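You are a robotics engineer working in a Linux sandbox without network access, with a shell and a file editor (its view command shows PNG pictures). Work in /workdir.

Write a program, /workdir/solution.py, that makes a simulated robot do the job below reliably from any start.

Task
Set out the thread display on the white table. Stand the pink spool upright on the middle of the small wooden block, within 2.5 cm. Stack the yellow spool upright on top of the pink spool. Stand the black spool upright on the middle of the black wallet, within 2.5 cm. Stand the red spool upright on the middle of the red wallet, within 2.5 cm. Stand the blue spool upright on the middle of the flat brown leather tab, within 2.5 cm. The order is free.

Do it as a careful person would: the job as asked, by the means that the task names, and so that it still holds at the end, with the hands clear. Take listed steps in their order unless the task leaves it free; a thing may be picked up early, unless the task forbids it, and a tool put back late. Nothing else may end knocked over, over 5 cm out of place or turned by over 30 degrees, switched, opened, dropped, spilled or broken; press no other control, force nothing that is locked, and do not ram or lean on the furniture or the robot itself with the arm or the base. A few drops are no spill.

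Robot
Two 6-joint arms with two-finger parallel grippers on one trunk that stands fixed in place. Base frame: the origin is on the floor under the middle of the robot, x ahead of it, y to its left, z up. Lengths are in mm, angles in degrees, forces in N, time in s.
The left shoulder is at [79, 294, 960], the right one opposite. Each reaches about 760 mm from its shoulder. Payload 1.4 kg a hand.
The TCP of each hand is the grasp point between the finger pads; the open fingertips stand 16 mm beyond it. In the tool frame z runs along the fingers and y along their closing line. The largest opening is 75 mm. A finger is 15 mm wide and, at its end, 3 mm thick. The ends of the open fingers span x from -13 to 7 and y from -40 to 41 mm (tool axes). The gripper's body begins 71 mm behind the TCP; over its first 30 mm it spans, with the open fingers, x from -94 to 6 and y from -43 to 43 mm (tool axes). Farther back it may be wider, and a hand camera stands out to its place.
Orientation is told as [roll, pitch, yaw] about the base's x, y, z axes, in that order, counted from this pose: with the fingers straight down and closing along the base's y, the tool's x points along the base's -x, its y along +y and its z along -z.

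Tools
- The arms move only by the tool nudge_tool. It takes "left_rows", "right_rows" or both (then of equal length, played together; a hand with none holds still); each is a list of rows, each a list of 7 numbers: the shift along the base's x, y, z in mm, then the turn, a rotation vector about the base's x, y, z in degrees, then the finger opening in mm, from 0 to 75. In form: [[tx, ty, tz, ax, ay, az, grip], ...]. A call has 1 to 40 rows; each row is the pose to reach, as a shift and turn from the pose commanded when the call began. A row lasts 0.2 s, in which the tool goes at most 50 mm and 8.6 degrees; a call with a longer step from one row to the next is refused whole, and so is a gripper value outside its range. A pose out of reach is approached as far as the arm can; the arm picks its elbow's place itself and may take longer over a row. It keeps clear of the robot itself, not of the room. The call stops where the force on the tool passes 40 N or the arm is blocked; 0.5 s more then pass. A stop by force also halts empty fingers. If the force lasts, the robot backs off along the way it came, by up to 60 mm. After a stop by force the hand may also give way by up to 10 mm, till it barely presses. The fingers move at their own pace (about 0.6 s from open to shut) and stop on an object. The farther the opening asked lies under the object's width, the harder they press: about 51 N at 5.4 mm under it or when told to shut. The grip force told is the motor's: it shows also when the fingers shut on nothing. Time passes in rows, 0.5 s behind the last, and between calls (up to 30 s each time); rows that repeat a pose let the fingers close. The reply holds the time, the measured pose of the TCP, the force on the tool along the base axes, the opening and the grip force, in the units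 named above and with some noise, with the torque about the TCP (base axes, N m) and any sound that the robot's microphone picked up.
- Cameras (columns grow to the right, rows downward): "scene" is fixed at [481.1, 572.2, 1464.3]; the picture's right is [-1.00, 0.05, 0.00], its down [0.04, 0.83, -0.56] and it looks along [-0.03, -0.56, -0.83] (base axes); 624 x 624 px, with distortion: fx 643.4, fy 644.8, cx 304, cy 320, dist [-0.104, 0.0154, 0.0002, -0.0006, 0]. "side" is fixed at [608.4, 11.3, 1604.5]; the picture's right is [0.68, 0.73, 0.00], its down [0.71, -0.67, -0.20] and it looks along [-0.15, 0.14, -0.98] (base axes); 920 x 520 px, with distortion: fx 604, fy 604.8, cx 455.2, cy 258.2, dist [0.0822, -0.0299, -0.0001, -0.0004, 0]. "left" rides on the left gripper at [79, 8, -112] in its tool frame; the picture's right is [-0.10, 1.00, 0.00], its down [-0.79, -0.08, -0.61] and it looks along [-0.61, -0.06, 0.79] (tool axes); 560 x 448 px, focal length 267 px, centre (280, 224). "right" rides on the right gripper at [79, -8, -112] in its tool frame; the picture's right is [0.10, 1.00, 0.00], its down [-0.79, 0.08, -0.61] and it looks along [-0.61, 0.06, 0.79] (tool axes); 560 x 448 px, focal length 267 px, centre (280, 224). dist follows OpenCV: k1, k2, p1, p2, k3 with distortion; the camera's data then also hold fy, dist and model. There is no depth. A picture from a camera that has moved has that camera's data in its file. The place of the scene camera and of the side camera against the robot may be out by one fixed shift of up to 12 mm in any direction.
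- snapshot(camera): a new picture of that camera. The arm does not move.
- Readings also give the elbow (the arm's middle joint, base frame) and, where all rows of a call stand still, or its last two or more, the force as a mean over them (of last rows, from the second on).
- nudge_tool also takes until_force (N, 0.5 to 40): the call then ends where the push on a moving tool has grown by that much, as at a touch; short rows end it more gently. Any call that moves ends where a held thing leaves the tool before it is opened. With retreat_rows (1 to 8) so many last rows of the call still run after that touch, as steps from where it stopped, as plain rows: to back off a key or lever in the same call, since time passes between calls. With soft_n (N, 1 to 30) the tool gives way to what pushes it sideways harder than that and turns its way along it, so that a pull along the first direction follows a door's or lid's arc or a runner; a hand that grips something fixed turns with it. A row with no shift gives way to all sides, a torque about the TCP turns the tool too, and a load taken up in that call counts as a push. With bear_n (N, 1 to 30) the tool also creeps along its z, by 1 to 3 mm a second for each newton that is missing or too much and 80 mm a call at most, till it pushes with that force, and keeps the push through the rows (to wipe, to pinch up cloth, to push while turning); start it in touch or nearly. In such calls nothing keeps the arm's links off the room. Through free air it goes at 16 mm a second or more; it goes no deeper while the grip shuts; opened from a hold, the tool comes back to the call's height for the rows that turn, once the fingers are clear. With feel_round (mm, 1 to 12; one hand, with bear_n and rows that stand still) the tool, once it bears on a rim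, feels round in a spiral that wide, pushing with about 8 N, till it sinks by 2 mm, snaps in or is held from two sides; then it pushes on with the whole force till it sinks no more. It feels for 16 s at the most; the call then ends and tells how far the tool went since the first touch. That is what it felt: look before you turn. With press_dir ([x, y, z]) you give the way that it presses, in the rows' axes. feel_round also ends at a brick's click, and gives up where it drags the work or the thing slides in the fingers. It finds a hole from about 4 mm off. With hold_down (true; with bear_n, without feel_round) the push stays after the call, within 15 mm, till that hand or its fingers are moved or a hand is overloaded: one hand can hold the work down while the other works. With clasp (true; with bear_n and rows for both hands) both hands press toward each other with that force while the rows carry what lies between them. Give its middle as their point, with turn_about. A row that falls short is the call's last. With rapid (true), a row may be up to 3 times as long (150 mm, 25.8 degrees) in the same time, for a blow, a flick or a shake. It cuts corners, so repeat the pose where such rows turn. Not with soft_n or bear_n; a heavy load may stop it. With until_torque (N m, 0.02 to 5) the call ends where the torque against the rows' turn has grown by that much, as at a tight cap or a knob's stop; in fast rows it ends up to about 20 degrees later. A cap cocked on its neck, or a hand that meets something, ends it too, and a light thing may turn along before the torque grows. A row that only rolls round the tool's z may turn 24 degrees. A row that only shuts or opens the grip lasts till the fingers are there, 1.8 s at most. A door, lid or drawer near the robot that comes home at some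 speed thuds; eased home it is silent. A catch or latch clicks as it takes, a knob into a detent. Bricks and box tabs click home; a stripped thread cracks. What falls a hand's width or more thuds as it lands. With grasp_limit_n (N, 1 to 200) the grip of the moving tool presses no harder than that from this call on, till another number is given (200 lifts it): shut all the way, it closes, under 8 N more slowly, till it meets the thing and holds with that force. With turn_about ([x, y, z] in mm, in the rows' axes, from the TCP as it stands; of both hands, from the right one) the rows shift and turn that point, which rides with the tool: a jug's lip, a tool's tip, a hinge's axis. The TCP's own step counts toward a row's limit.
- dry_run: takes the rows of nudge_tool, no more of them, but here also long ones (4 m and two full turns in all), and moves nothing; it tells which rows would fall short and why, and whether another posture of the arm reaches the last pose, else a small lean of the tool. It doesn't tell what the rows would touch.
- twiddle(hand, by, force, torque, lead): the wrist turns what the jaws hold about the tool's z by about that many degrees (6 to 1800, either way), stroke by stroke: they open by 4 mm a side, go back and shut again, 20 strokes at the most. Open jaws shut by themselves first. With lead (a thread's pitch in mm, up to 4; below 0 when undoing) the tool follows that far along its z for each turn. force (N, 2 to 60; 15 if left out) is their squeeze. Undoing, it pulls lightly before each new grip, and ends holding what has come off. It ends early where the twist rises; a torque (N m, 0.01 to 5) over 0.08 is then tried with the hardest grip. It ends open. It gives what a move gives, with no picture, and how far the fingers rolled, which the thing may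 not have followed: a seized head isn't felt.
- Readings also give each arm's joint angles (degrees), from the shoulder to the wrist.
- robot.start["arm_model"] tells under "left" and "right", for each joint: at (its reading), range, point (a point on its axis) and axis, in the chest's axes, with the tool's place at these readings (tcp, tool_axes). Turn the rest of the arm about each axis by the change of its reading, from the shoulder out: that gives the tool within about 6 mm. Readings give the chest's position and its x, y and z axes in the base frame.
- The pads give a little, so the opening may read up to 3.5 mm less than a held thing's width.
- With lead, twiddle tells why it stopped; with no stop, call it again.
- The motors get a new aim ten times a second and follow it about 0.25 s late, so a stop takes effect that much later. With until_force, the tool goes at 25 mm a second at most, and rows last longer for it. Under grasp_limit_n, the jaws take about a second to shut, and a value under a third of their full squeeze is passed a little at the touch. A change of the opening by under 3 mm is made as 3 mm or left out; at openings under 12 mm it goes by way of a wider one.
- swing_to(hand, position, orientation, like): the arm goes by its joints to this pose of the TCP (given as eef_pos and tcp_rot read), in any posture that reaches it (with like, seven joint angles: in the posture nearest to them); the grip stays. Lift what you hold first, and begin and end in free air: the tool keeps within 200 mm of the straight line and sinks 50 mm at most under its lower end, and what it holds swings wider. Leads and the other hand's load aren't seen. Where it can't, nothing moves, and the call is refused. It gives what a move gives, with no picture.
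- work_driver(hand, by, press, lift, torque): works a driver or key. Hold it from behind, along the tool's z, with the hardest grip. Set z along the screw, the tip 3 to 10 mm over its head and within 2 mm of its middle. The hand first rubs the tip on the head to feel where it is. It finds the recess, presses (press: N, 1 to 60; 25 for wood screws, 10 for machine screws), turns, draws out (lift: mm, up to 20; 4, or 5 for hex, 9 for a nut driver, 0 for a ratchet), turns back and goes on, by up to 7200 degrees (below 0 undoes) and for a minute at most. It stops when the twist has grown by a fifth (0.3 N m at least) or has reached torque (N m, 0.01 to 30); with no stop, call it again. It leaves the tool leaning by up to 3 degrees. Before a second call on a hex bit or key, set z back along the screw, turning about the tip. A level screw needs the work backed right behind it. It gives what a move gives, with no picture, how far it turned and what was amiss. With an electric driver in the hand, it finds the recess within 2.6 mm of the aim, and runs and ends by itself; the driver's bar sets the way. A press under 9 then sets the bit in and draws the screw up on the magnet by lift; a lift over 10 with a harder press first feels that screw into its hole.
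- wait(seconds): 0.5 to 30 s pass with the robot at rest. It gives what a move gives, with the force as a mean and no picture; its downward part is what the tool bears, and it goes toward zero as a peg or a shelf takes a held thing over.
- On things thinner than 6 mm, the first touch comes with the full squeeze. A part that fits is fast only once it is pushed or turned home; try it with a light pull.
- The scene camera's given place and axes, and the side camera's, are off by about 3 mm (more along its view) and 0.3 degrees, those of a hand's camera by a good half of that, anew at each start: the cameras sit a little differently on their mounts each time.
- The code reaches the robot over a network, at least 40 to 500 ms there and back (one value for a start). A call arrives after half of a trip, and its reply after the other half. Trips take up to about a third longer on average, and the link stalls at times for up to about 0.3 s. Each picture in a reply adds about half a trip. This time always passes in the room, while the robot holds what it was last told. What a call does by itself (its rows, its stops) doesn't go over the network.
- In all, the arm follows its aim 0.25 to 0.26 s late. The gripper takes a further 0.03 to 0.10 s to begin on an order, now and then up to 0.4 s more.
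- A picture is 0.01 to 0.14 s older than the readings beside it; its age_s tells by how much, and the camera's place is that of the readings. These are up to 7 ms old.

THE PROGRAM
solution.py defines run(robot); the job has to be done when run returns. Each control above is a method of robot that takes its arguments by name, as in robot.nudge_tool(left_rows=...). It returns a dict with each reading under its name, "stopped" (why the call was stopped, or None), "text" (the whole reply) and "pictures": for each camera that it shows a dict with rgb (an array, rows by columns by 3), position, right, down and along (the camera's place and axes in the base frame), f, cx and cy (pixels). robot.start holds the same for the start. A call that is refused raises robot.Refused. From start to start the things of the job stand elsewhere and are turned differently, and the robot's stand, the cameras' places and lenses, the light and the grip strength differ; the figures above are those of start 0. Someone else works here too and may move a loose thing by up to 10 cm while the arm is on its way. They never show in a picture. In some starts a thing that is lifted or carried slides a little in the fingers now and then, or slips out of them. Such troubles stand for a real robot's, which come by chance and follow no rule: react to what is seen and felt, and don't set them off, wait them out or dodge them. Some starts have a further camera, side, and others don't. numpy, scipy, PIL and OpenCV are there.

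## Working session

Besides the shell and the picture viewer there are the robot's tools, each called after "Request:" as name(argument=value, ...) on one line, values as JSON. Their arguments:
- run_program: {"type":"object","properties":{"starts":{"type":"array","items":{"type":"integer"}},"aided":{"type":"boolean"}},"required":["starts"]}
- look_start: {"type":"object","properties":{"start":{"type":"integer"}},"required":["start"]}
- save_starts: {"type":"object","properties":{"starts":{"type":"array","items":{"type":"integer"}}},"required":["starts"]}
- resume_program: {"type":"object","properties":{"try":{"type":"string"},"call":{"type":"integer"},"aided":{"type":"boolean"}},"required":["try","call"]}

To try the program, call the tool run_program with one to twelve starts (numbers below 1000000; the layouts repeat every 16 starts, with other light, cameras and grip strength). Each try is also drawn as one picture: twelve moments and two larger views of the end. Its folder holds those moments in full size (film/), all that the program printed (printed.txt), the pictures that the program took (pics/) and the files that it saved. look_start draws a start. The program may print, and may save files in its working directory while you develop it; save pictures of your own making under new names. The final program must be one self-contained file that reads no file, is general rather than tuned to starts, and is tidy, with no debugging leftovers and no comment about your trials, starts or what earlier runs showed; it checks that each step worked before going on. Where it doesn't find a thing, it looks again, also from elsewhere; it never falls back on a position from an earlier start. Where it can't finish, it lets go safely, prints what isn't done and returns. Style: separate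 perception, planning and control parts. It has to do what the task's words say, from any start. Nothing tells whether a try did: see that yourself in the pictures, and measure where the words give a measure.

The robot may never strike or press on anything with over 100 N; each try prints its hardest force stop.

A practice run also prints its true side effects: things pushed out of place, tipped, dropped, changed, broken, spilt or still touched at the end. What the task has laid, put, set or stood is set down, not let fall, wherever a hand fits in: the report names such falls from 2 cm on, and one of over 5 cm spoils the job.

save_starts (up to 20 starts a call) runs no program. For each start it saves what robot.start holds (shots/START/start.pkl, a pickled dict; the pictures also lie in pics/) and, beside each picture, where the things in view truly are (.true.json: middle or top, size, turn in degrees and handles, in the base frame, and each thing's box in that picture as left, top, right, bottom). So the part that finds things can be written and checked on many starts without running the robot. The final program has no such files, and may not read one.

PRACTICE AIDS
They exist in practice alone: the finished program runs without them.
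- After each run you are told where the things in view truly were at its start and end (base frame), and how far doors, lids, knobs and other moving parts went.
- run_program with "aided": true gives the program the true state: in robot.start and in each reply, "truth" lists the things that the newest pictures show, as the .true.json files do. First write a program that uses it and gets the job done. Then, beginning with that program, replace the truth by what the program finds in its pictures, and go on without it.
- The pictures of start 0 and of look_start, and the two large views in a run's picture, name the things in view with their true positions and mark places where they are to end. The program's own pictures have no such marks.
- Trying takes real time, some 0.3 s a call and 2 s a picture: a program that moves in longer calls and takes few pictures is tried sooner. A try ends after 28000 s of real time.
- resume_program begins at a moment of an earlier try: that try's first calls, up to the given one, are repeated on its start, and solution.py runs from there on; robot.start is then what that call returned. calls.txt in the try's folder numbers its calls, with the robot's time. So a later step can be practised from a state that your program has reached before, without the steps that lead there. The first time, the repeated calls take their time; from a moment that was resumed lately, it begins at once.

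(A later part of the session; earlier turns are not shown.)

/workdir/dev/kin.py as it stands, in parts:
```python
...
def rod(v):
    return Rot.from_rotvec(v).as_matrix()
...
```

View /tmp/m.png

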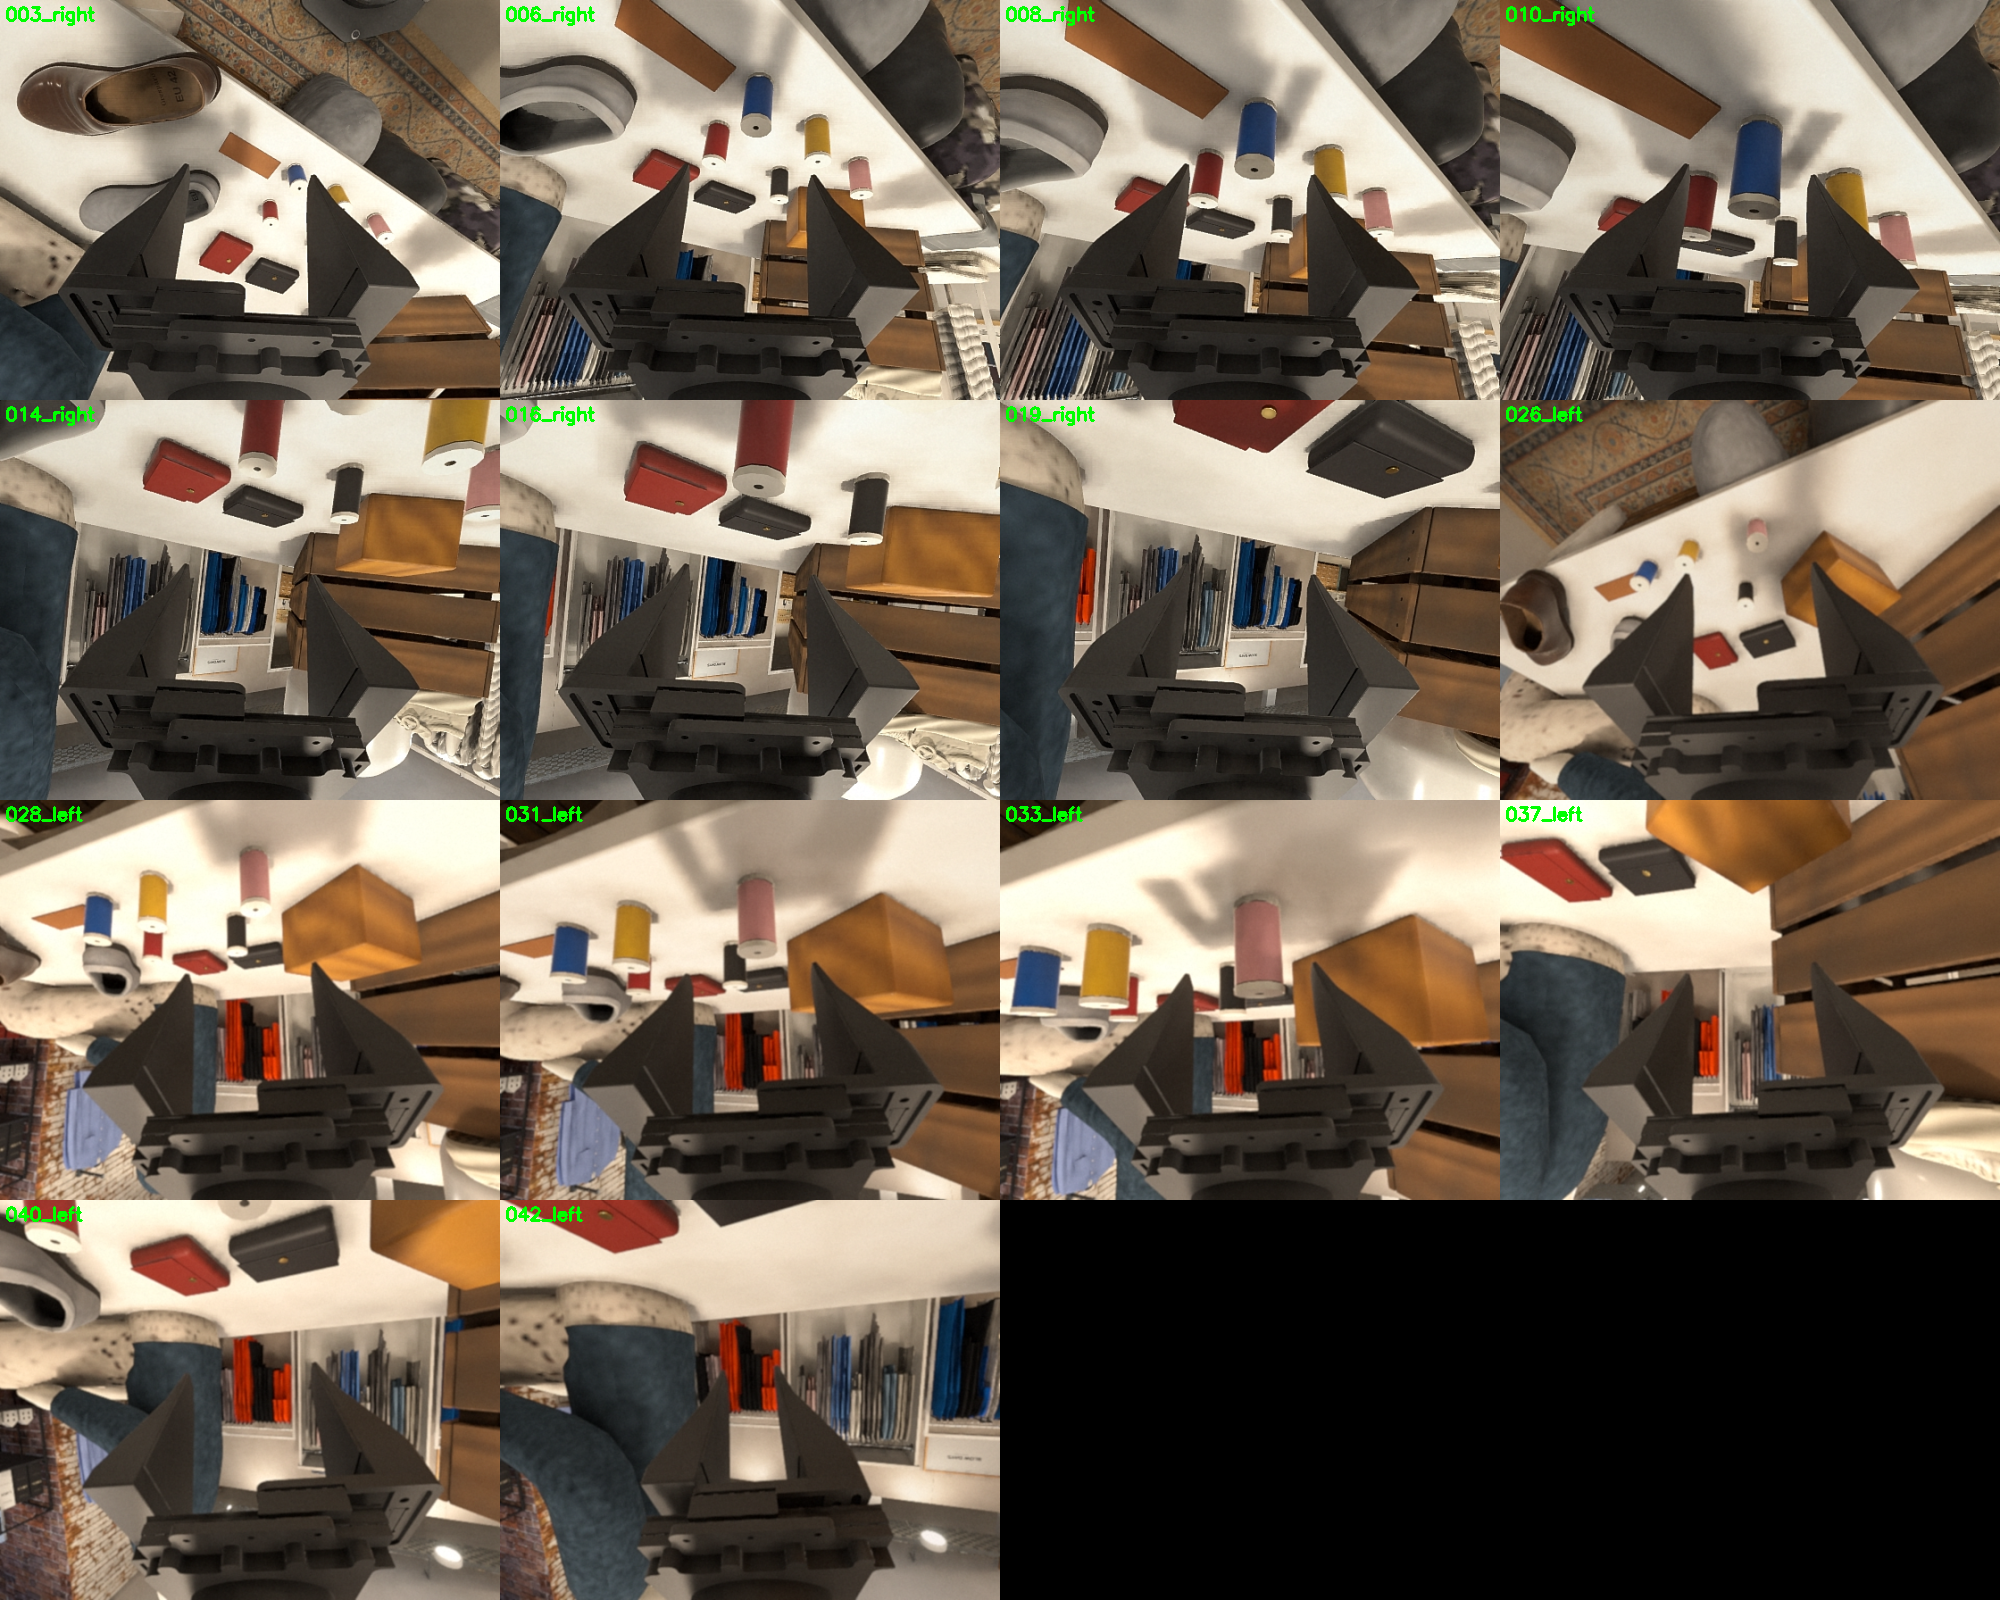

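```bash
cd /workdir; python3 -c "
import cv2,numpy as np
L=[]
for f,x,y in [('003_start0/pics/010_right',215,110),('003_start0/pics/016_right',230,0),('003_start0/pics/033_left',215,90),('003_start0/pics/014_right',420,0),('003_start0/pics/019_right',360,0),('003_start0/pics/016_right',130,20),('003_start5/pics/010_right',215,110),('003_start9/pics/033_left',215,90)]:
    import os
    p='runs/'+f+'.png'
    if not os.path.exists(p): print('no',p); L.append(L[0]*0); continue
    a=cv2.imread(p)[y:y+150,x:x+140]
    L.append(cv2.resize(a,None,fx=3.5,fy=3.5,interpolation=cv2.INTER_CUBIC))
cv2.imwrite('/tmp/a.png',np.vstack([np.hstack(L[:4]),np.hstack(L[4:])]))"; ls runs/003_start5/pics/*.png runs/003_start9/pics/*.png | tr '\n' ' '
```

```text
runs/003_start5/pics/000_left.png runs/003_start5/pics/000_right.png runs/003_start5/pics/000_scene.png runs/003_start5/pics/000_side.png runs/003_start5/pics/003_right.png runs/003_start5/pics/006_right.png runs/003_start5/pics/008_right.png runs/003_start5/pics/010_right.png runs/003_start5/pics/011_scene.png runs/003_start5/pics/014_right.png runs/003_start5/pics/017_right.png runs/003_start5/pics/019_right.png runs/003_start5/pics/023_scene.png runs/003_start5/pics/024_side.png runs/003_start5/pics/026_left.png runs/003_start5/pics/028_left.png runs/003_start5/pics/031_left.png runs/003_start5/pics/033_left.png runs/003_start5/pics/034_scene.png runs/003_start5/pics/037_left.png runs/003_start5/pics/040_left.png runs/003_start5/pics/042_left.png runs/003_start9/pics/000_left.png runs/003_start9/pics/000_right.png runs/003_start9/pics/000_scene.png runs/003_start9/pics/000_side.png runs/003_start9/pics/003_right.png runs/003_start9/pics/006_right.png runs/003_start9/pics/008_right.png runs/003_start9/pics/010_right.png runs/003_start9/pics/011_scene.png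 runs/003_start9/pics/014_right.png runs/003_start9/pics/017_right.png runs/003_start9/pics/019_right.png runs/003_start9/pics/023_scene.png runs/003_start9/pics/024_side.png runs/003_start9/pics/026_left.png runs/003_start9/pics/029_left.png runs/003_start9/pics/031_left.png runs/003_start9/pics/033_left.png runs/003_start9/pics/034_scene.png runs/003_start9/pics/037_left.png runs/003_start9/pics/040_left.png runs/003_start9/pics/042_left.png 
```

View /tmp/a.png

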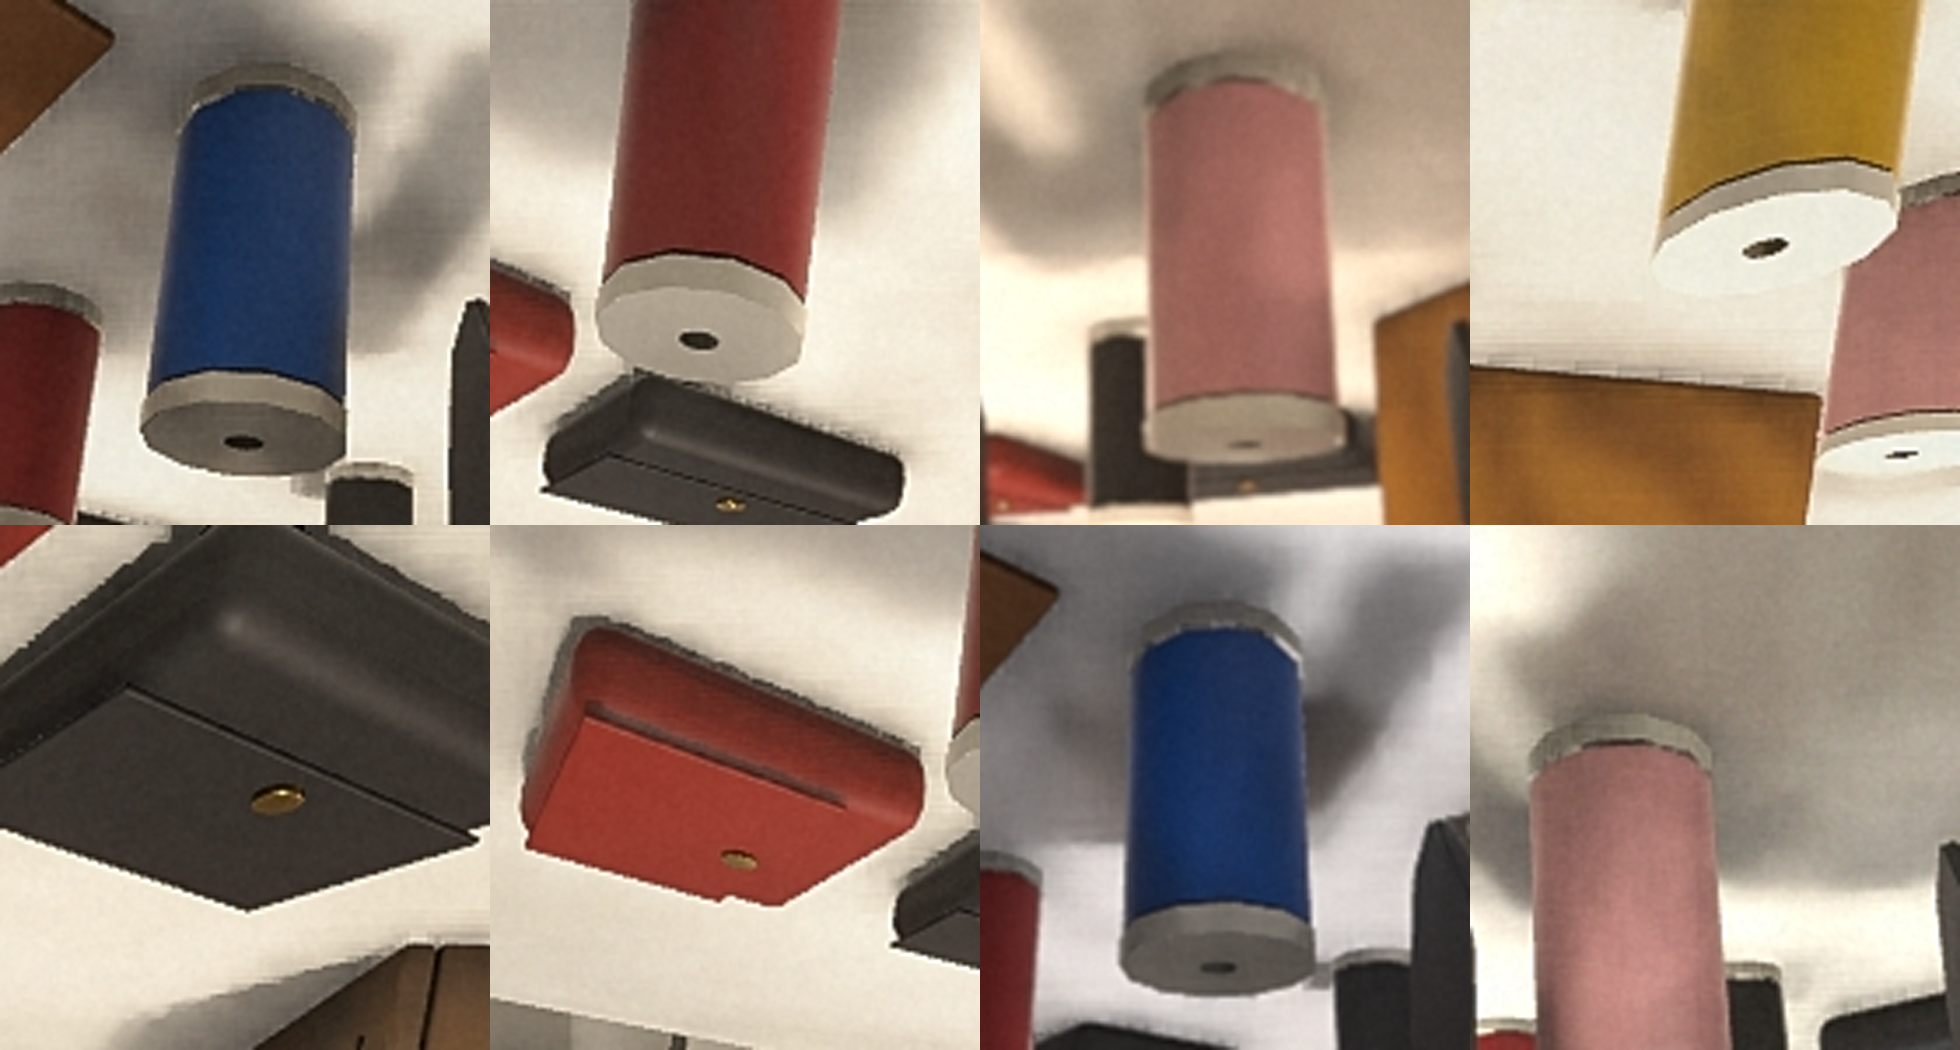

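```bash
cd /workdir/dev; cat > truecam.py <<'E'
import numpy as np, pickle, json, itertools
from scipy.optimize import least_squares
from scipy.spatial.transform import Rotation as Rot
from kin import *
def proj(pic,P,dp=np.zeros(3),dw=np.zeros(3)):
    R=rod(dw)@np.array([pic['right'],pic['down'],pic['along']]).T
    X=(P-pic['position']-dp)@R
    x=X[:,:2]/X[:,2:]
    if 'dist' in pic:
        k1,k2,p1,p2,k3=pic['dist'];r2=(x**2).sum(1)
        a,b=x.T;rad=1+k1*r2+k2*r2**2+k3*r2**3
        x=np.c_[a*rad+2*p1*a*b+p2*(r2+2*a*a),b*rad+p1*(r2+2*b*b)+2*p2*a*b]
    return x*[pic['f'],pic.get('fy',pic['f'])]+[pic['cx'],pic['cy']],X[:,2]
def corners(t):
    s=np.array(t['size'])/2
    c=np.array(t['centre']);c[2]=np.mean(t['foot_top_z'])
    return np.array(list(itertools.product([-1,1],repeat=3)))*s@Rot.from_euler('z',t['yaw'],degrees=True).as_matrix().T+c
def fit(pic,things):
    H,W=pic['rgb'].shape[:2]
    things=[t for t in things if 'size' in t and 'box' in t and t.get('tilt',0)==0 and any(k in t['name'] for k in('spool','wallet','block','tab')) and proj(pic,corners(t))[1].min()>40]
    if len(things)<3: return None
    def res(x):
        r=[]
        for t in things:
            u,_=proj(pic,corners(t),x[:3],np.radians(x[3:]))
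            r+=list(np.r_[u.min(0),u.max(0)]-t['box'])
        return np.array(r)
    s=least_squares(res,np.zeros(6),loss='soft_l1',f_scale=0.7)
    return s.x,np.sqrt(np.mean(s.fun**2)),len(things),s.fun
if __name__=='__main__':
    np.set_printoptions(suppress=True,precision=1,linewidth=200)
    for i in range(20):
        st=pickle.load(open(f'../shots/{i}/start.pkl','rb'))
        print(i,end=' ')
        for c in ['scene','side','left','right']:
            f=fit(st['pictures'][c],json.load(open(f'../shots/{i}/pics/000_{c}.true.json'))['things'])
            if f: print(c,f[0],round(f[1],2),end=' | ')
        print()
    l=pickle.load(open('../runs/003_start0/log.pkl','rb'))
    print(l[0]['truth']); print(l[3]['truth'])
E
python3 truecam.py
```

```text
0 scene [ 0.7 -7.7 23.1  1.3  0.7  0.4] 2.0 | side [-43.8  22.9   6.1  -0.8  -2.6  -0.3] 2.5 | left [ -8.4 -28.2  14.7   0.1  -2.4   5.7] 3.49 | right [-7.3  5.3  2.1 -2.7 -0.9  1.1] 6.97 | 
1 scene [18.5 -4.1 12.8  0.2  1.   0.2] 1.68 | side [-109.5   99.4   34.4   -4.7   -4.8   -0.3] 1.83 | left [ -4.5 -20.8  24.5   1.1   0.9   2.9] 8.12 | right [-7.7  7.1 13.8 -1.4 -0.   1. ] 4.04 | 
2 scene [22.2 10.7 36.9 -1.4  2.   0.2] 2.45 | side [-24.5 -30.9  18.3   2.1  -2.1  -0.4] 1.75 | left [ 7.6 -3.7 28.7  1.   3.6 -2.7] 7.68 | right [-15.5   9.1   6.7   3.1  -4.    1.7] 4.14 | 
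3 scene [ -1.1 -11.9  25.9   1.4   0.4  -0. ] 2.08 | side [-16.6   0.5   6.7  -0.2  -0.7   0.1] 2.15 | left [ 12.1 -16.7  33.2   3.9   6.1   3.7] 2.19 | right [ 9.7 -4.2 10.5 -1.9  4.1  0. ] 5.93 | 
4 scene [15.4  6.4  4.4 -0.1  1.3  0.7] 2.11 | side [ 8.5  3.5 14.9  0.2  0.5  0.4] 2.65 | left [-3.4 -5.5 14.7  0.8  0.5 -1.6] 2.56 | right [-1.7 15.5 17.8 -0.6  0.4 -3.6] 7.06 | 
5 scene [10.5  0.   4.1 -0.1  1.2  0.3] 2.18 | side [-44.8   5.3   8.4  -0.3  -2.4  -0. ] 1.78 | left [ -4.6 -10.8   7.5   0.7  -0.    1.9] 8.28 | right [ 2.7  5.6 15.9  1.3  1.9 -2.1] 2.24 | 
6 scene [-11.2   1.5  10.6   0.7  -0.7   0.6] 2.77 | side [-59.4   6.6  13.8  -0.   -3.9  -0.2] 1.71 | left [-6.4 -9.1 14.4 -0.1  0.7  2.7] 6.41 | right [-3.7 10.8 10.2 -2.1  0.1  0.9] 1.91 | 
7 scene [21.4  2.2 28.3 -1.4  1.7  0.3] 2.54 | side [-13.8 -67.6  19.3   2.7  -0.7   0.2] 1.77 | left [  9.8 -28.7  34.4   5.9   2.6   3.4] 3.02 | right [ 1.2  8.7 13.1 -0.2  1.5 -0.6] 4.32 | 
8 scene [-58.4  11.9  46.3  -0.7  -5.   -0.3] 2.0 | side [ 14.9 -42.7  35.6   2.7   0.9   0.1] 2.41 | left [-14.3  14.1  90.7   4.5   0.3  -0.8] 4.13 | right [ 5.4  3.1 13.2 -1.9  2.8  0.8] 3.02 | 
9 scene [ 9.3 -9.9 10.8 -0.5  1.2  0.2] 2.24 | side [-52.1  -3.4  14.2  -0.3  -3.2   0.1] 1.34 | left [  4.6 -10.3  21.5   3.3   3.3   1.3] 2.34 | right [-13.    4.5   3.    0.9  -3.7   5.2] 3.27 | 
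10 scene [ 8.6  4.1 15.4 -1.   1.1  0.1] 2.15 | side [-12.5  62.7  33.8  -3.3  -0.6   0. ] 1.63 | left [  4.1 -13.6  40.3   1.8   4.8   2.1] 2.36 | right [-1.3 -5.5  4.3  0.2  0.6  4. ] 3.35 | 
11 scene [21.  -5.5 13.2  0.8  0.9 -0.3] 8.05 | side [-111.8   87.7   29.4   -3.7   -5.2   -0.3] 1.91 | left [ -1.3 -16.6  18.3   3.   -0.5   1.2] 1.73 | right [-5.1 -2.5  4.4  0.2 -0.6  5.3] 4.77 | 
12 scene [37.  -0.9 19.7 -0.9  1.6  0.5] 2.14 | side [-62.  103.   28.7  -4.6  -2.9  -0.4] 1.78 | left [-4.4 -9.5 14.1  1.9  1.4  2.7] 9.25 | right [-9.  10.1  6.8 -0.7 -4.   2.2] 5.64 | 
13 scene [-4.4 23.1 50.7 -2.8 -0.8 -0.4] 2.83 | side [98.2 19.6 47.7 -1.2  5.5  0.3] 1.7 | left [-21.5  20.3  75.8   4.    0.9   0.8] 9.14 | right [ 5.1 -1.1 15.7  1.6  1.4  0.2] 2.36 | 
14 scene [  2.4 -10.6   9.7   0.    0.7   0.1] 1.86 | side [-140.8   15.3   31.9   -1.    -6.1   -0.1] 1.48 | left [11.  -0.6 21.4  2.6  5.1 -0.3] 8.55 | right [-2.7  4.7  7.  -2.4 -0.6  2.8] 5.04 | 
15 scene [17.  -4.  14.4 -0.5  0.7  0.1] 2.18 | side [-27.6 -19.1  17.    1.1  -2.   -0.3] 1.74 | left [  3.4 -10.5  16.    4.    1.9  -0.2] 3.64 | right [-12.4  15.7  -3.9   3.1  -4.4  -2.6] 4.48 | 
16 scene [10.1 -1.1  7.   0.6 -0.5 -0.1] 2.05 | side [16.6 13.6  5.4 -0.7  0.9 -0.1] 2.58 | left [-15.1 -20.8   9.3  -0.5  -2.7   5.8] 4.8 | right [-7.5  5.7  4.4 -3.  -0.9  0.9] 7.56 | 
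17 scene [16.3 11.5 31.2  1.3  1.3 -0.4] 11.79 | side [-69.2  25.7  21.7  -1.3  -4.5  -0.2] 1.65 | left [ -1.7 -17.   18.1   0.6   0.6   2.5] 4.66 | right [-4.6  7.3  8.9 -1.6 -0.2  1.1] 2.08 | 
18 scene [ 8.4 16.  20.  -2.2  0.8  0.3] 2.09 | side [ -2.5 -40.5  10.9   2.3   0.1   0.4] 4.02 | left [ 1.5  3.8 30.3  0.4  3.7 -2.3] 11.03 | right [-11.2   6.9   3.1   3.2  -4.    1.7] 3.28 | 
19 scene [ 8.5 17.6 25.7 -1.8 -0.1  0.3] 2.38 | side [-21.5 -16.7  10.8   1.2  -1.6  -0.2] 1.73 | left [  6.9 -18.7  34.4   3.4   5.6   3.7] 7.28 | right [ 9.2 -2.9 17.3 -1.3  4.7  0.3] 1.98 | 
[{'name': 'thread spool', 'centre': [470.0, 180.0, 678.0], 'size': [30.0, 29.0, 56.0], 'yaw': 46.0, 'tilt': 0, 'foot_top_z': [650.0, 706.0]}, {'name': 'wooden riser block', 'centre': [600.0, 270.0, 695.0], 'size': [130.0, 120.0, 90.0], 'yaw': -142.0, 'tilt': 0, 'foot_top_z': [650.0, 740.0]}, {'name': 'thread spool', 'centre': [463.0, 67.0, 678.0], 'size': [30.0, 29.0, 56.0], 'yaw': -171.0, 'tilt': 0, 'foot_top_z': [650.0, 706.0]}, {'name': 'thread spool', 'centre': [574.0, 120.0, 678.0], 'size': [30.0, 29.0, 56.0], 'yaw': -83.0, 'tilt': 0, 'foot_top_z': [650.0, 706.0]}, {'name': 'leather wallet', 'centre': [726.0, 112.0, 662.0], 'size': [110.0, 85.0, 24.0], 'yaw': -85.0, 'tilt': 0, 'foot_top_z': [650.0, 673.0]}, {'name': 'thread spool', 'centre': [557.0, -13.0, 678.0], 'size': [30.0, 29.0, 56.0], 'yaw': -39.0, 'tilt': 0, 'foot_top_z': [650.0, 706.0]}, {'name': 'leather wallet', 'centre': [720.0, -20.0, 662.0], 'size': [110.0, 85.0, 24.0], 'yaw': 180.0, 'tilt': 0, 'foot_top_z': [650.0, 673.0]}, {'name': 'thread spool', 'centre': [470.0, -20.0, 678.0], 'size': [30.0, 29.0, 56.0], 'yaw': 180.0, 'tilt': 0, 'foot_top_z': [650.0, 706.0]}, {'name': 'leather cuff tab', 'centre': [490.0, -100.0, 651.0], 'size':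 [40.0, 100.0, 3.0], 'yaw': 180.0, 'tilt': 0, 'foot_top_z': [650.0, 653.0]}, {'name': 'loafer', 'centre': [505.0, -310.0, 692.0], 'size': [297.0, 102.0, 83.0], 'yaw': -48.0, 'tilt': 0, 'foot_top_z': [650.0, 733.0]}, {'name': 'trainer', 'centre': [642.0, 515.0, 1023.0], 'size': [298.0, 122.0, 126.0], 'yaw': -52.0, 'tilt': 0, 'foot_top_z': [960.0, 1086.0]}]
[{'name': 'thread spool', 'centre': [470.0, 180.0, 678.0], 'size': [30.0, 29.0, 56.0], 'yaw': 46.0, 'tilt': 0, 'foot_top_z': [650.0, 706.0]}, {'name': 'wooden riser block', 'centre': [600.0, 270.0, 695.0], 'size': [130.0, 120.0, 90.0], 'yaw': -142.0, 'tilt': 0, 'foot_top_z': [650.0, 740.0]}, {'name': 'thread spool', 'centre': [463.0, 67.0, 678.0], 'size': [30.0, 29.0, 56.0], 'yaw': -171.0, 'tilt': 0, 'foot_top_z': [650.0, 706.0]}, {'name': 'thread spool', 'centre': [574.0, 120.0, 678.0], 'size': [30.0, 29.0, 56.0], 'yaw': -83.0, 'tilt': 0, 'foot_top_z': [650.0, 706.0]}, {'name': 'leather wallet', 'centre': [726.0, 112.0, 662.0], 'size': [110.0, 85.0, 24.0], 'yaw': -85.0, 'tilt': 0, 'foot_top_z': [650.0, 673.0]}, {'name': 'thread spool', 'centre': [557.0, -13.0, 678.0], 'size': [30.0, 29.0, 56.0], 'yaw': -39.0, 'tilt': 0, 'foot_top_z': [650.0, 706.0]}, {'name': 'leather wallet', 'centre': [720.0, -20.0, 662.0], 'size': [110.0, 85.0, 24.0], 'yaw': 180.0, 'tilt': 0, 'foot_top_z': [650.0, 673.0]}, {'name': 'thread spool', 'centre': [470.0, -20.0, 678.0], 'size': [30.0, 29.0, 56.0], 'yaw': 180.0, 'tilt': 0, 'foot_top_z': [650.0, 706.0]}, {'name': 'leather cuff tab', 'centre': [490.0, -100.0, 651.0], 'size': [40.0, 100.0, 3.0], 'yaw': 180.0, 'tilt': 0, 'foot_top_z': [650.0, 653.0]}, {'name': 'loafer', 'centre': [505.0, -310.0, 692.0], 'size': [297.0, 102.0, 83.0], 'yaw': -48.0, 'tilt': 0, 'foot_top_z': [650.0, 733.0]}, {'name':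 'slipper', 'centre': [665.0, -210.0, 690.0], 'size': [275.0, 102.0, 81.0], 'yaw': -40.0, 'tilt': 0, 'foot_top_z': [650.0, 731.0]}, {'name': 'trainer', 'centre': [642.0, 515.0, 1023.0], 'size': [298.0, 122.0, 126.0], 'yaw': -52.0, 'tilt': 0, 'foot_top_z': [960.0, 1086.0]}]
```

```bash
cd /workdir/dev; cat > data.py <<'E'
import numpy as np, pickle, json, glob
def label(things):
    """true things -> dict by task name"""
    blk=[t for t in things if 'block' in t['name']][0]
    o=np.array(blk['centre'][:2])-[600,270]
    out={'block':blk}
    sp=[t for t in things if 'spool' in t['name']]
    from scipy.optimize import linear_sum_assignment as lsa
    def asg(L,names,pts):
        if not L: return
        C=np.array([[np.sum((np.array(t['centre'][:2])-o-p)**2) for p in pts] for t in L])
        for i,j in zip(*lsa(C)): out[names[j]]=L[i]
    asg(sp,['blue','yellow','pink','red','black'],np.array([(470,-20),(470,70),(470,170),(570,-15),(580,110)]))
    asg([t for t in things if 'wallet' in t['name']],['red wallet','black wallet'],np.array([(720,-20),(720,110)]))
    out['tab']=[t for t in things if 'tab' in t['name']][0]
    return out
def truth(i):
    T={}
    for j in (i,i%16):
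        for f in glob.glob(f'/workdir/shots/{j}/pics/*.true.json'):
            for t in json.load(open(f))['things']:
                if 'size' in t: T[(t['name'],tuple(t['centre']))]=t
    return label(list(T.values()))
def start(i): return pickle.load(open(f'/workdir/shots/{i}/start.pkl','rb'))
E
cat > col.py <<'E'
from data import *
import cv2
from truecam import proj
import matplotlib
E
python3 -c "import matplotlib" ; python3 -c "import torch"; python3 -c "import sklearn"; python3 -c "import numba"
cat > col.py <<'E'
from data import *
import cv2
from truecam import proj
np.set_printoptions(suppress=True,precision=2,linewidth=200)
S={}
for i in range(20):
    st=start(i); tr=truth(i)
    for c in ['scene','side','left','right']:
        pic=st['pictures'][c]; im=pic['rgb'].astype(np.float32)
        g=np.array([(x,y,650) for x in range(400,800,8) for y in range(-250,300,8)],float)
        u,z=proj(pic,g); u=u.round().astype(int); ok=(z>0)&(u[:,0]>=0)&(u[:,1]>=0)&(u[:,0]<im.shape[1])&(u[:,1]<im.shape[0])
        v=im[u[ok,1],u[ok,0]]; L=v.mean(1); hi=np.percentile(L,90)
        w=v[(L>0.6*hi)&(v.max(1)<250)]
        if len(w)<20: w=v[L>0.6*hi]
        w=np.median(w/w.mean(1)[:,None],0)
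        n=im/w/hi
        hsv=cv2.cvtColor(n.astype(np.float32),cv2.COLOR_RGB2HSV)
        row=[]
        for t in json.load(open(f'../shots/{i}/pics/000_{c}.true.json'))['things']:
            nm=[k for k,x in tr.items() if x['centre']==t.get('centre')]
            if not nm or (c=='side' and 'spool' in t['name']): continue
            l,tp,r,b=t['box']; 
            if l<0 or tp<0 or r>im.shape[1] or b>im.shape[0]: continue
            p=n[tp:b,l:r].reshape(-1,3)
            key=p.max(1)-p.min(1) if 'black' not in nm[0] else -p.max(1)
            m=np.median(p[key>=np.percentile(key,85 if 'spool' in t['name'] else 60)],0)
            h=cv2.cvtColor(m[None,None].astype(np.float32),cv2.COLOR_RGB2HSV)[0,0]
            S.setdefault(nm[0],[]).append([(h[0]+90)%360-90,h[1],h[2]])
        print(i,c,w,round(hi),round(float((v.max(1)>=254).mean()),2),end=' | ')
    print()
for k,v in S.items():
    print(k,len(v)); print(np.percentile(v,[0,5,25,50,75,95,100],axis=0).T)
E
python3 col.py
```

```text
0 scene [1.11 1.01 0.89] 245 0.22 | 0 side [1.09 1.01 0.9 ] 246 0.09 | Traceback (most recent call last):
  File "<string>", line 1, in <module>
    import matplotlib
ModuleNotFoundError: No module named 'matplotlib'
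Traceback (most recent call last):
  File "<string>", line 1, in <module>
    import torch
ModuleNotFoundError: No module named 'torch'
Traceback (most recent call last):
  File "<string>", line 1, in <module>
    import sklearn
ModuleNotFoundError: No module named 'sklearn'
Traceback (most recent call last):
  File "<string>", line 1, in <module>
    import numba
ModuleNotFoundError: No module named 'numba'
Traceback (most recent call last):
  File "/workdir/dev/col.py", line 22, in <module>
    l,tp,r,b=t['box'];
             ~^^^^^^^
KeyError: 'box'
```

```bash
cd /workdir/dev; sed -i "s/if not nm or (c/if not nm or 'box' not in t or (c/" col.py; python3 col.py
```

```text
0 scene [1.11 1.01 0.89] 245 0.22 | 0 side [1.09 1.01 0.9 ] 246 0.09 | 0 left [1.12 1.   0.88] 250 0.31 | 0 right [1.07 1.01 0.92] 238 0.02 | 
1 scene [1.04 1.   0.96] 252 0.27 | 1 side [1.06 1.   0.95] 231 0.01 | 1 left [1.06 1.   0.94] 217 0.0 | 1 right [1.07 1.   0.93] 225 0.01 | 
2 scene [1.   1.02 0.98] 254 0.18 | 2 side [1.05 1.02 0.93] 217 0.0 | 2 left [1.05 1.01 0.94] 229 0.02 | 2 right [1.02 1.02 0.96] 212 0.0 | 
3 scene [1.09 0.99 0.92] 233 0.07 | 3 side [1.04 1.   0.96] 237 0.03 | 3 left [1.05 1.   0.95] 223 0.0 | 3 right [1.04 1.   0.96] 214 0.0 | 
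4 scene [0.93 1.04 1.03] 249 0.26 | 4 side [1.04 1.02 0.94] 225 0.0 | 4 left [1.15 0.99 0.85] 206 0.0 | 4 right [1.08 1.01 0.91] 234 0.07 | 
5 scene [0.97 1.   1.03] 236 0.03 | 5 side [1.02 0.99 0.99] 247 0.07 | 5 left [1. 1. 1.] 216 0.0 | 5 right [1.03 0.99 0.98] 213 0.0 | 
6 scene [1.02 0.99 0.99] 224 0.0 | 6 side [1.02 0.99 0.99] 233 0.02 | 6 left [1.04 0.99 0.97] 220 0.0 | 6 right [1.03 0.98 0.98] 229 0.01 | 
7 scene [0.98 1.01 1.01] 228 0.0 | 7 side [1.01 1.   0.99] 200 0.0 | 7 left [1.03 1.01 0.97] 210 0.0 | 7 right [0.99 1.01 1.  ] 240 0.04 | 
8 scene [1.07 1.01 0.92] 216 0.0 | 8 side [1.05 1.   0.94] 219 0.0 | 8 left [1.05 1.   0.95] 194 0.0 | 8 right [1.06 1.01 0.93] 196 0.0 | 
9 scene [1.08 1.02 0.9 ] 249 0.23 | 9 side [1.1  1.01 0.9 ] 252 0.36 | 9 left [1.06 1.01 0.93] 251 0.18 | 9 right [1.07 1.01 0.92] 245 0.19 | 
10 scene [1.07 1.   0.93] 250 0.19 | 10 side [1.06 1.   0.94] 231 0.0 | 10 left [1.05 1.01 0.94] 238 0.04 | 10 right [1.03 1.01 0.96] 210 0.0 | 
11 scene [1.01 1.01 0.99] 216 0.0 | 11 side [1.02 1.01 0.98] 232 0.0 | 11 left [1.04 1.   0.96] 226 0.0 | 11 right [1.03 1.   0.97] 220 0.0 | 
12 scene [1.08 1.01 0.91] 248 0.15 | 12 side [1.1  1.01 0.89] 250 0.35 | 12 left [1.1 1.  0.9] 242 0.13 | 12 right [1.06 1.02 0.92] 239 0.05 | 
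13 scene [1.07 0.99 0.94] 223 0.0 | 13 side [1.06 0.99 0.94] 249 0.27 | 13 left [1.09 1.01 0.91] 247 0.28 | 13 right [1.04 1.   0.96] 214 0.0 | 
14 scene [1.07 1.   0.93] 242 0.12 | 14 side [1.03 1.01 0.97] 212 0.0 | 14 left [1.05 1.01 0.94] 251 0.19 | 14 right [1.05 1.   0.94] 250 0.19 | 
15 scene [1.   0.99 1.01] 223 0.0 | 15 side [1.04 0.98 0.97] 185 0.0 | 15 left [1.   0.99 1.01] 221 0.0 | 15 right [1.   0.99 1.01] 228 0.0 | 
16 scene [1.05 1.   0.94] 212 0.0 | 16 side [1.05 1.   0.95] 238 0.01 | 16 left [1.09 1.   0.91] 252 0.25 | 16 right [1.06 1.   0.94] 224 0.0 | 
17 scene [1.06 1.02 0.92] 237 0.05 | 17 side [1.09 1.01 0.91] 241 0.12 | 17 left [1.07 1.02 0.92] 248 0.19 | 17 right [1.08 1.01 0.91] 239 0.13 | 
18 scene [1.02 1.   0.97] 221 0.0 | 18 side [1.02 1.01 0.97] 208 0.0 | 18 left [1.01 1.01 0.99] 232 0.01 | 18 right [1.04 1.   0.96] 235 0.02 | 
19 scene [1.07 1.   0.94] 240 0.1 | 19 side [1.03 1.01 0.96] 221 0.0 | 19 left [0.98 1.02 1.  ] 213 0.0 | 19 right [1.05 0.99 0.96] 235 0.03 | 
pink 60
[[-15.67  -7.55  -4.47  -2.73  -1.09   0.99   2.81]
 [  0.2    0.22   0.25   0.26   0.28   0.29   0.32]
 [  0.52   0.57   0.61   0.67   0.73   0.82   0.87]]
block 80
[[28.56 29.77 30.87 31.49 32.21 33.13 34.09]
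 [ 0.47  0.53  0.61  0.65  0.68  0.7   0.71]
 [ 0.45  0.49  0.57  0.66  0.73  0.79  0.83]]
yellow 60
[[38.12 39.19 40.47 41.48 42.21 43.45 43.98]
 [ 0.57  0.6   0.63  0.65  0.67  0.71  0.73]
 [ 0.57  0.63  0.67  0.71  0.75  0.84  0.92]]
black 51
[[-77.6  -11.4   23.92  30.81  37.06  53.53 244.33]
 [  0.01   0.02   0.05   0.07   0.11   0.15   0.19]
 [  0.11   0.17   0.19   0.21   0.22   0.25   0.26]]
black wallet 75
[[-88.47 -66.29 -16.1    5.24  23.06 245.38 259.58]
 [  0.     0.01   0.03   0.04   0.05   0.08   0.11]
 [  0.18   0.2    0.22   0.23   0.25   0.31   0.36]]
red 58
[[-1.51 -0.71  0.12  1.21  1.84  2.68  4.24]
 [ 0.47  0.53  0.58  0.62  0.64  0.65  0.66]
 [ 0.36  0.43  0.53  0.56  0.59  0.65  0.69]]
red wallet 71
[[-2.2   1.83  3.47  4.52  5.01  5.5  26.88]
 [ 0.17  0.46  0.55  0.62  0.67  0.69  0.71]
 [ 0.23  0.53  0.58  0.59  0.61  0.64  0.68]]
blue 59
[[217.68 218.72 219.86 220.62 222.09 223.45 225.64]
 [  0.43   0.48   0.57   0.62   0.67   0.72   0.75]
 [  0.34   0.41   0.48   0.56   0.59   0.66   0.73]]
tab 78
[[21.21 22.17 23.22 24.   24.5  25.15 25.78]
 [ 0.47  0.48  0.51  0.53  0.55  0.58  0.62]
 [ 0.26  0.33  0.44  0.52  0.61  0.71  0.76]]
```

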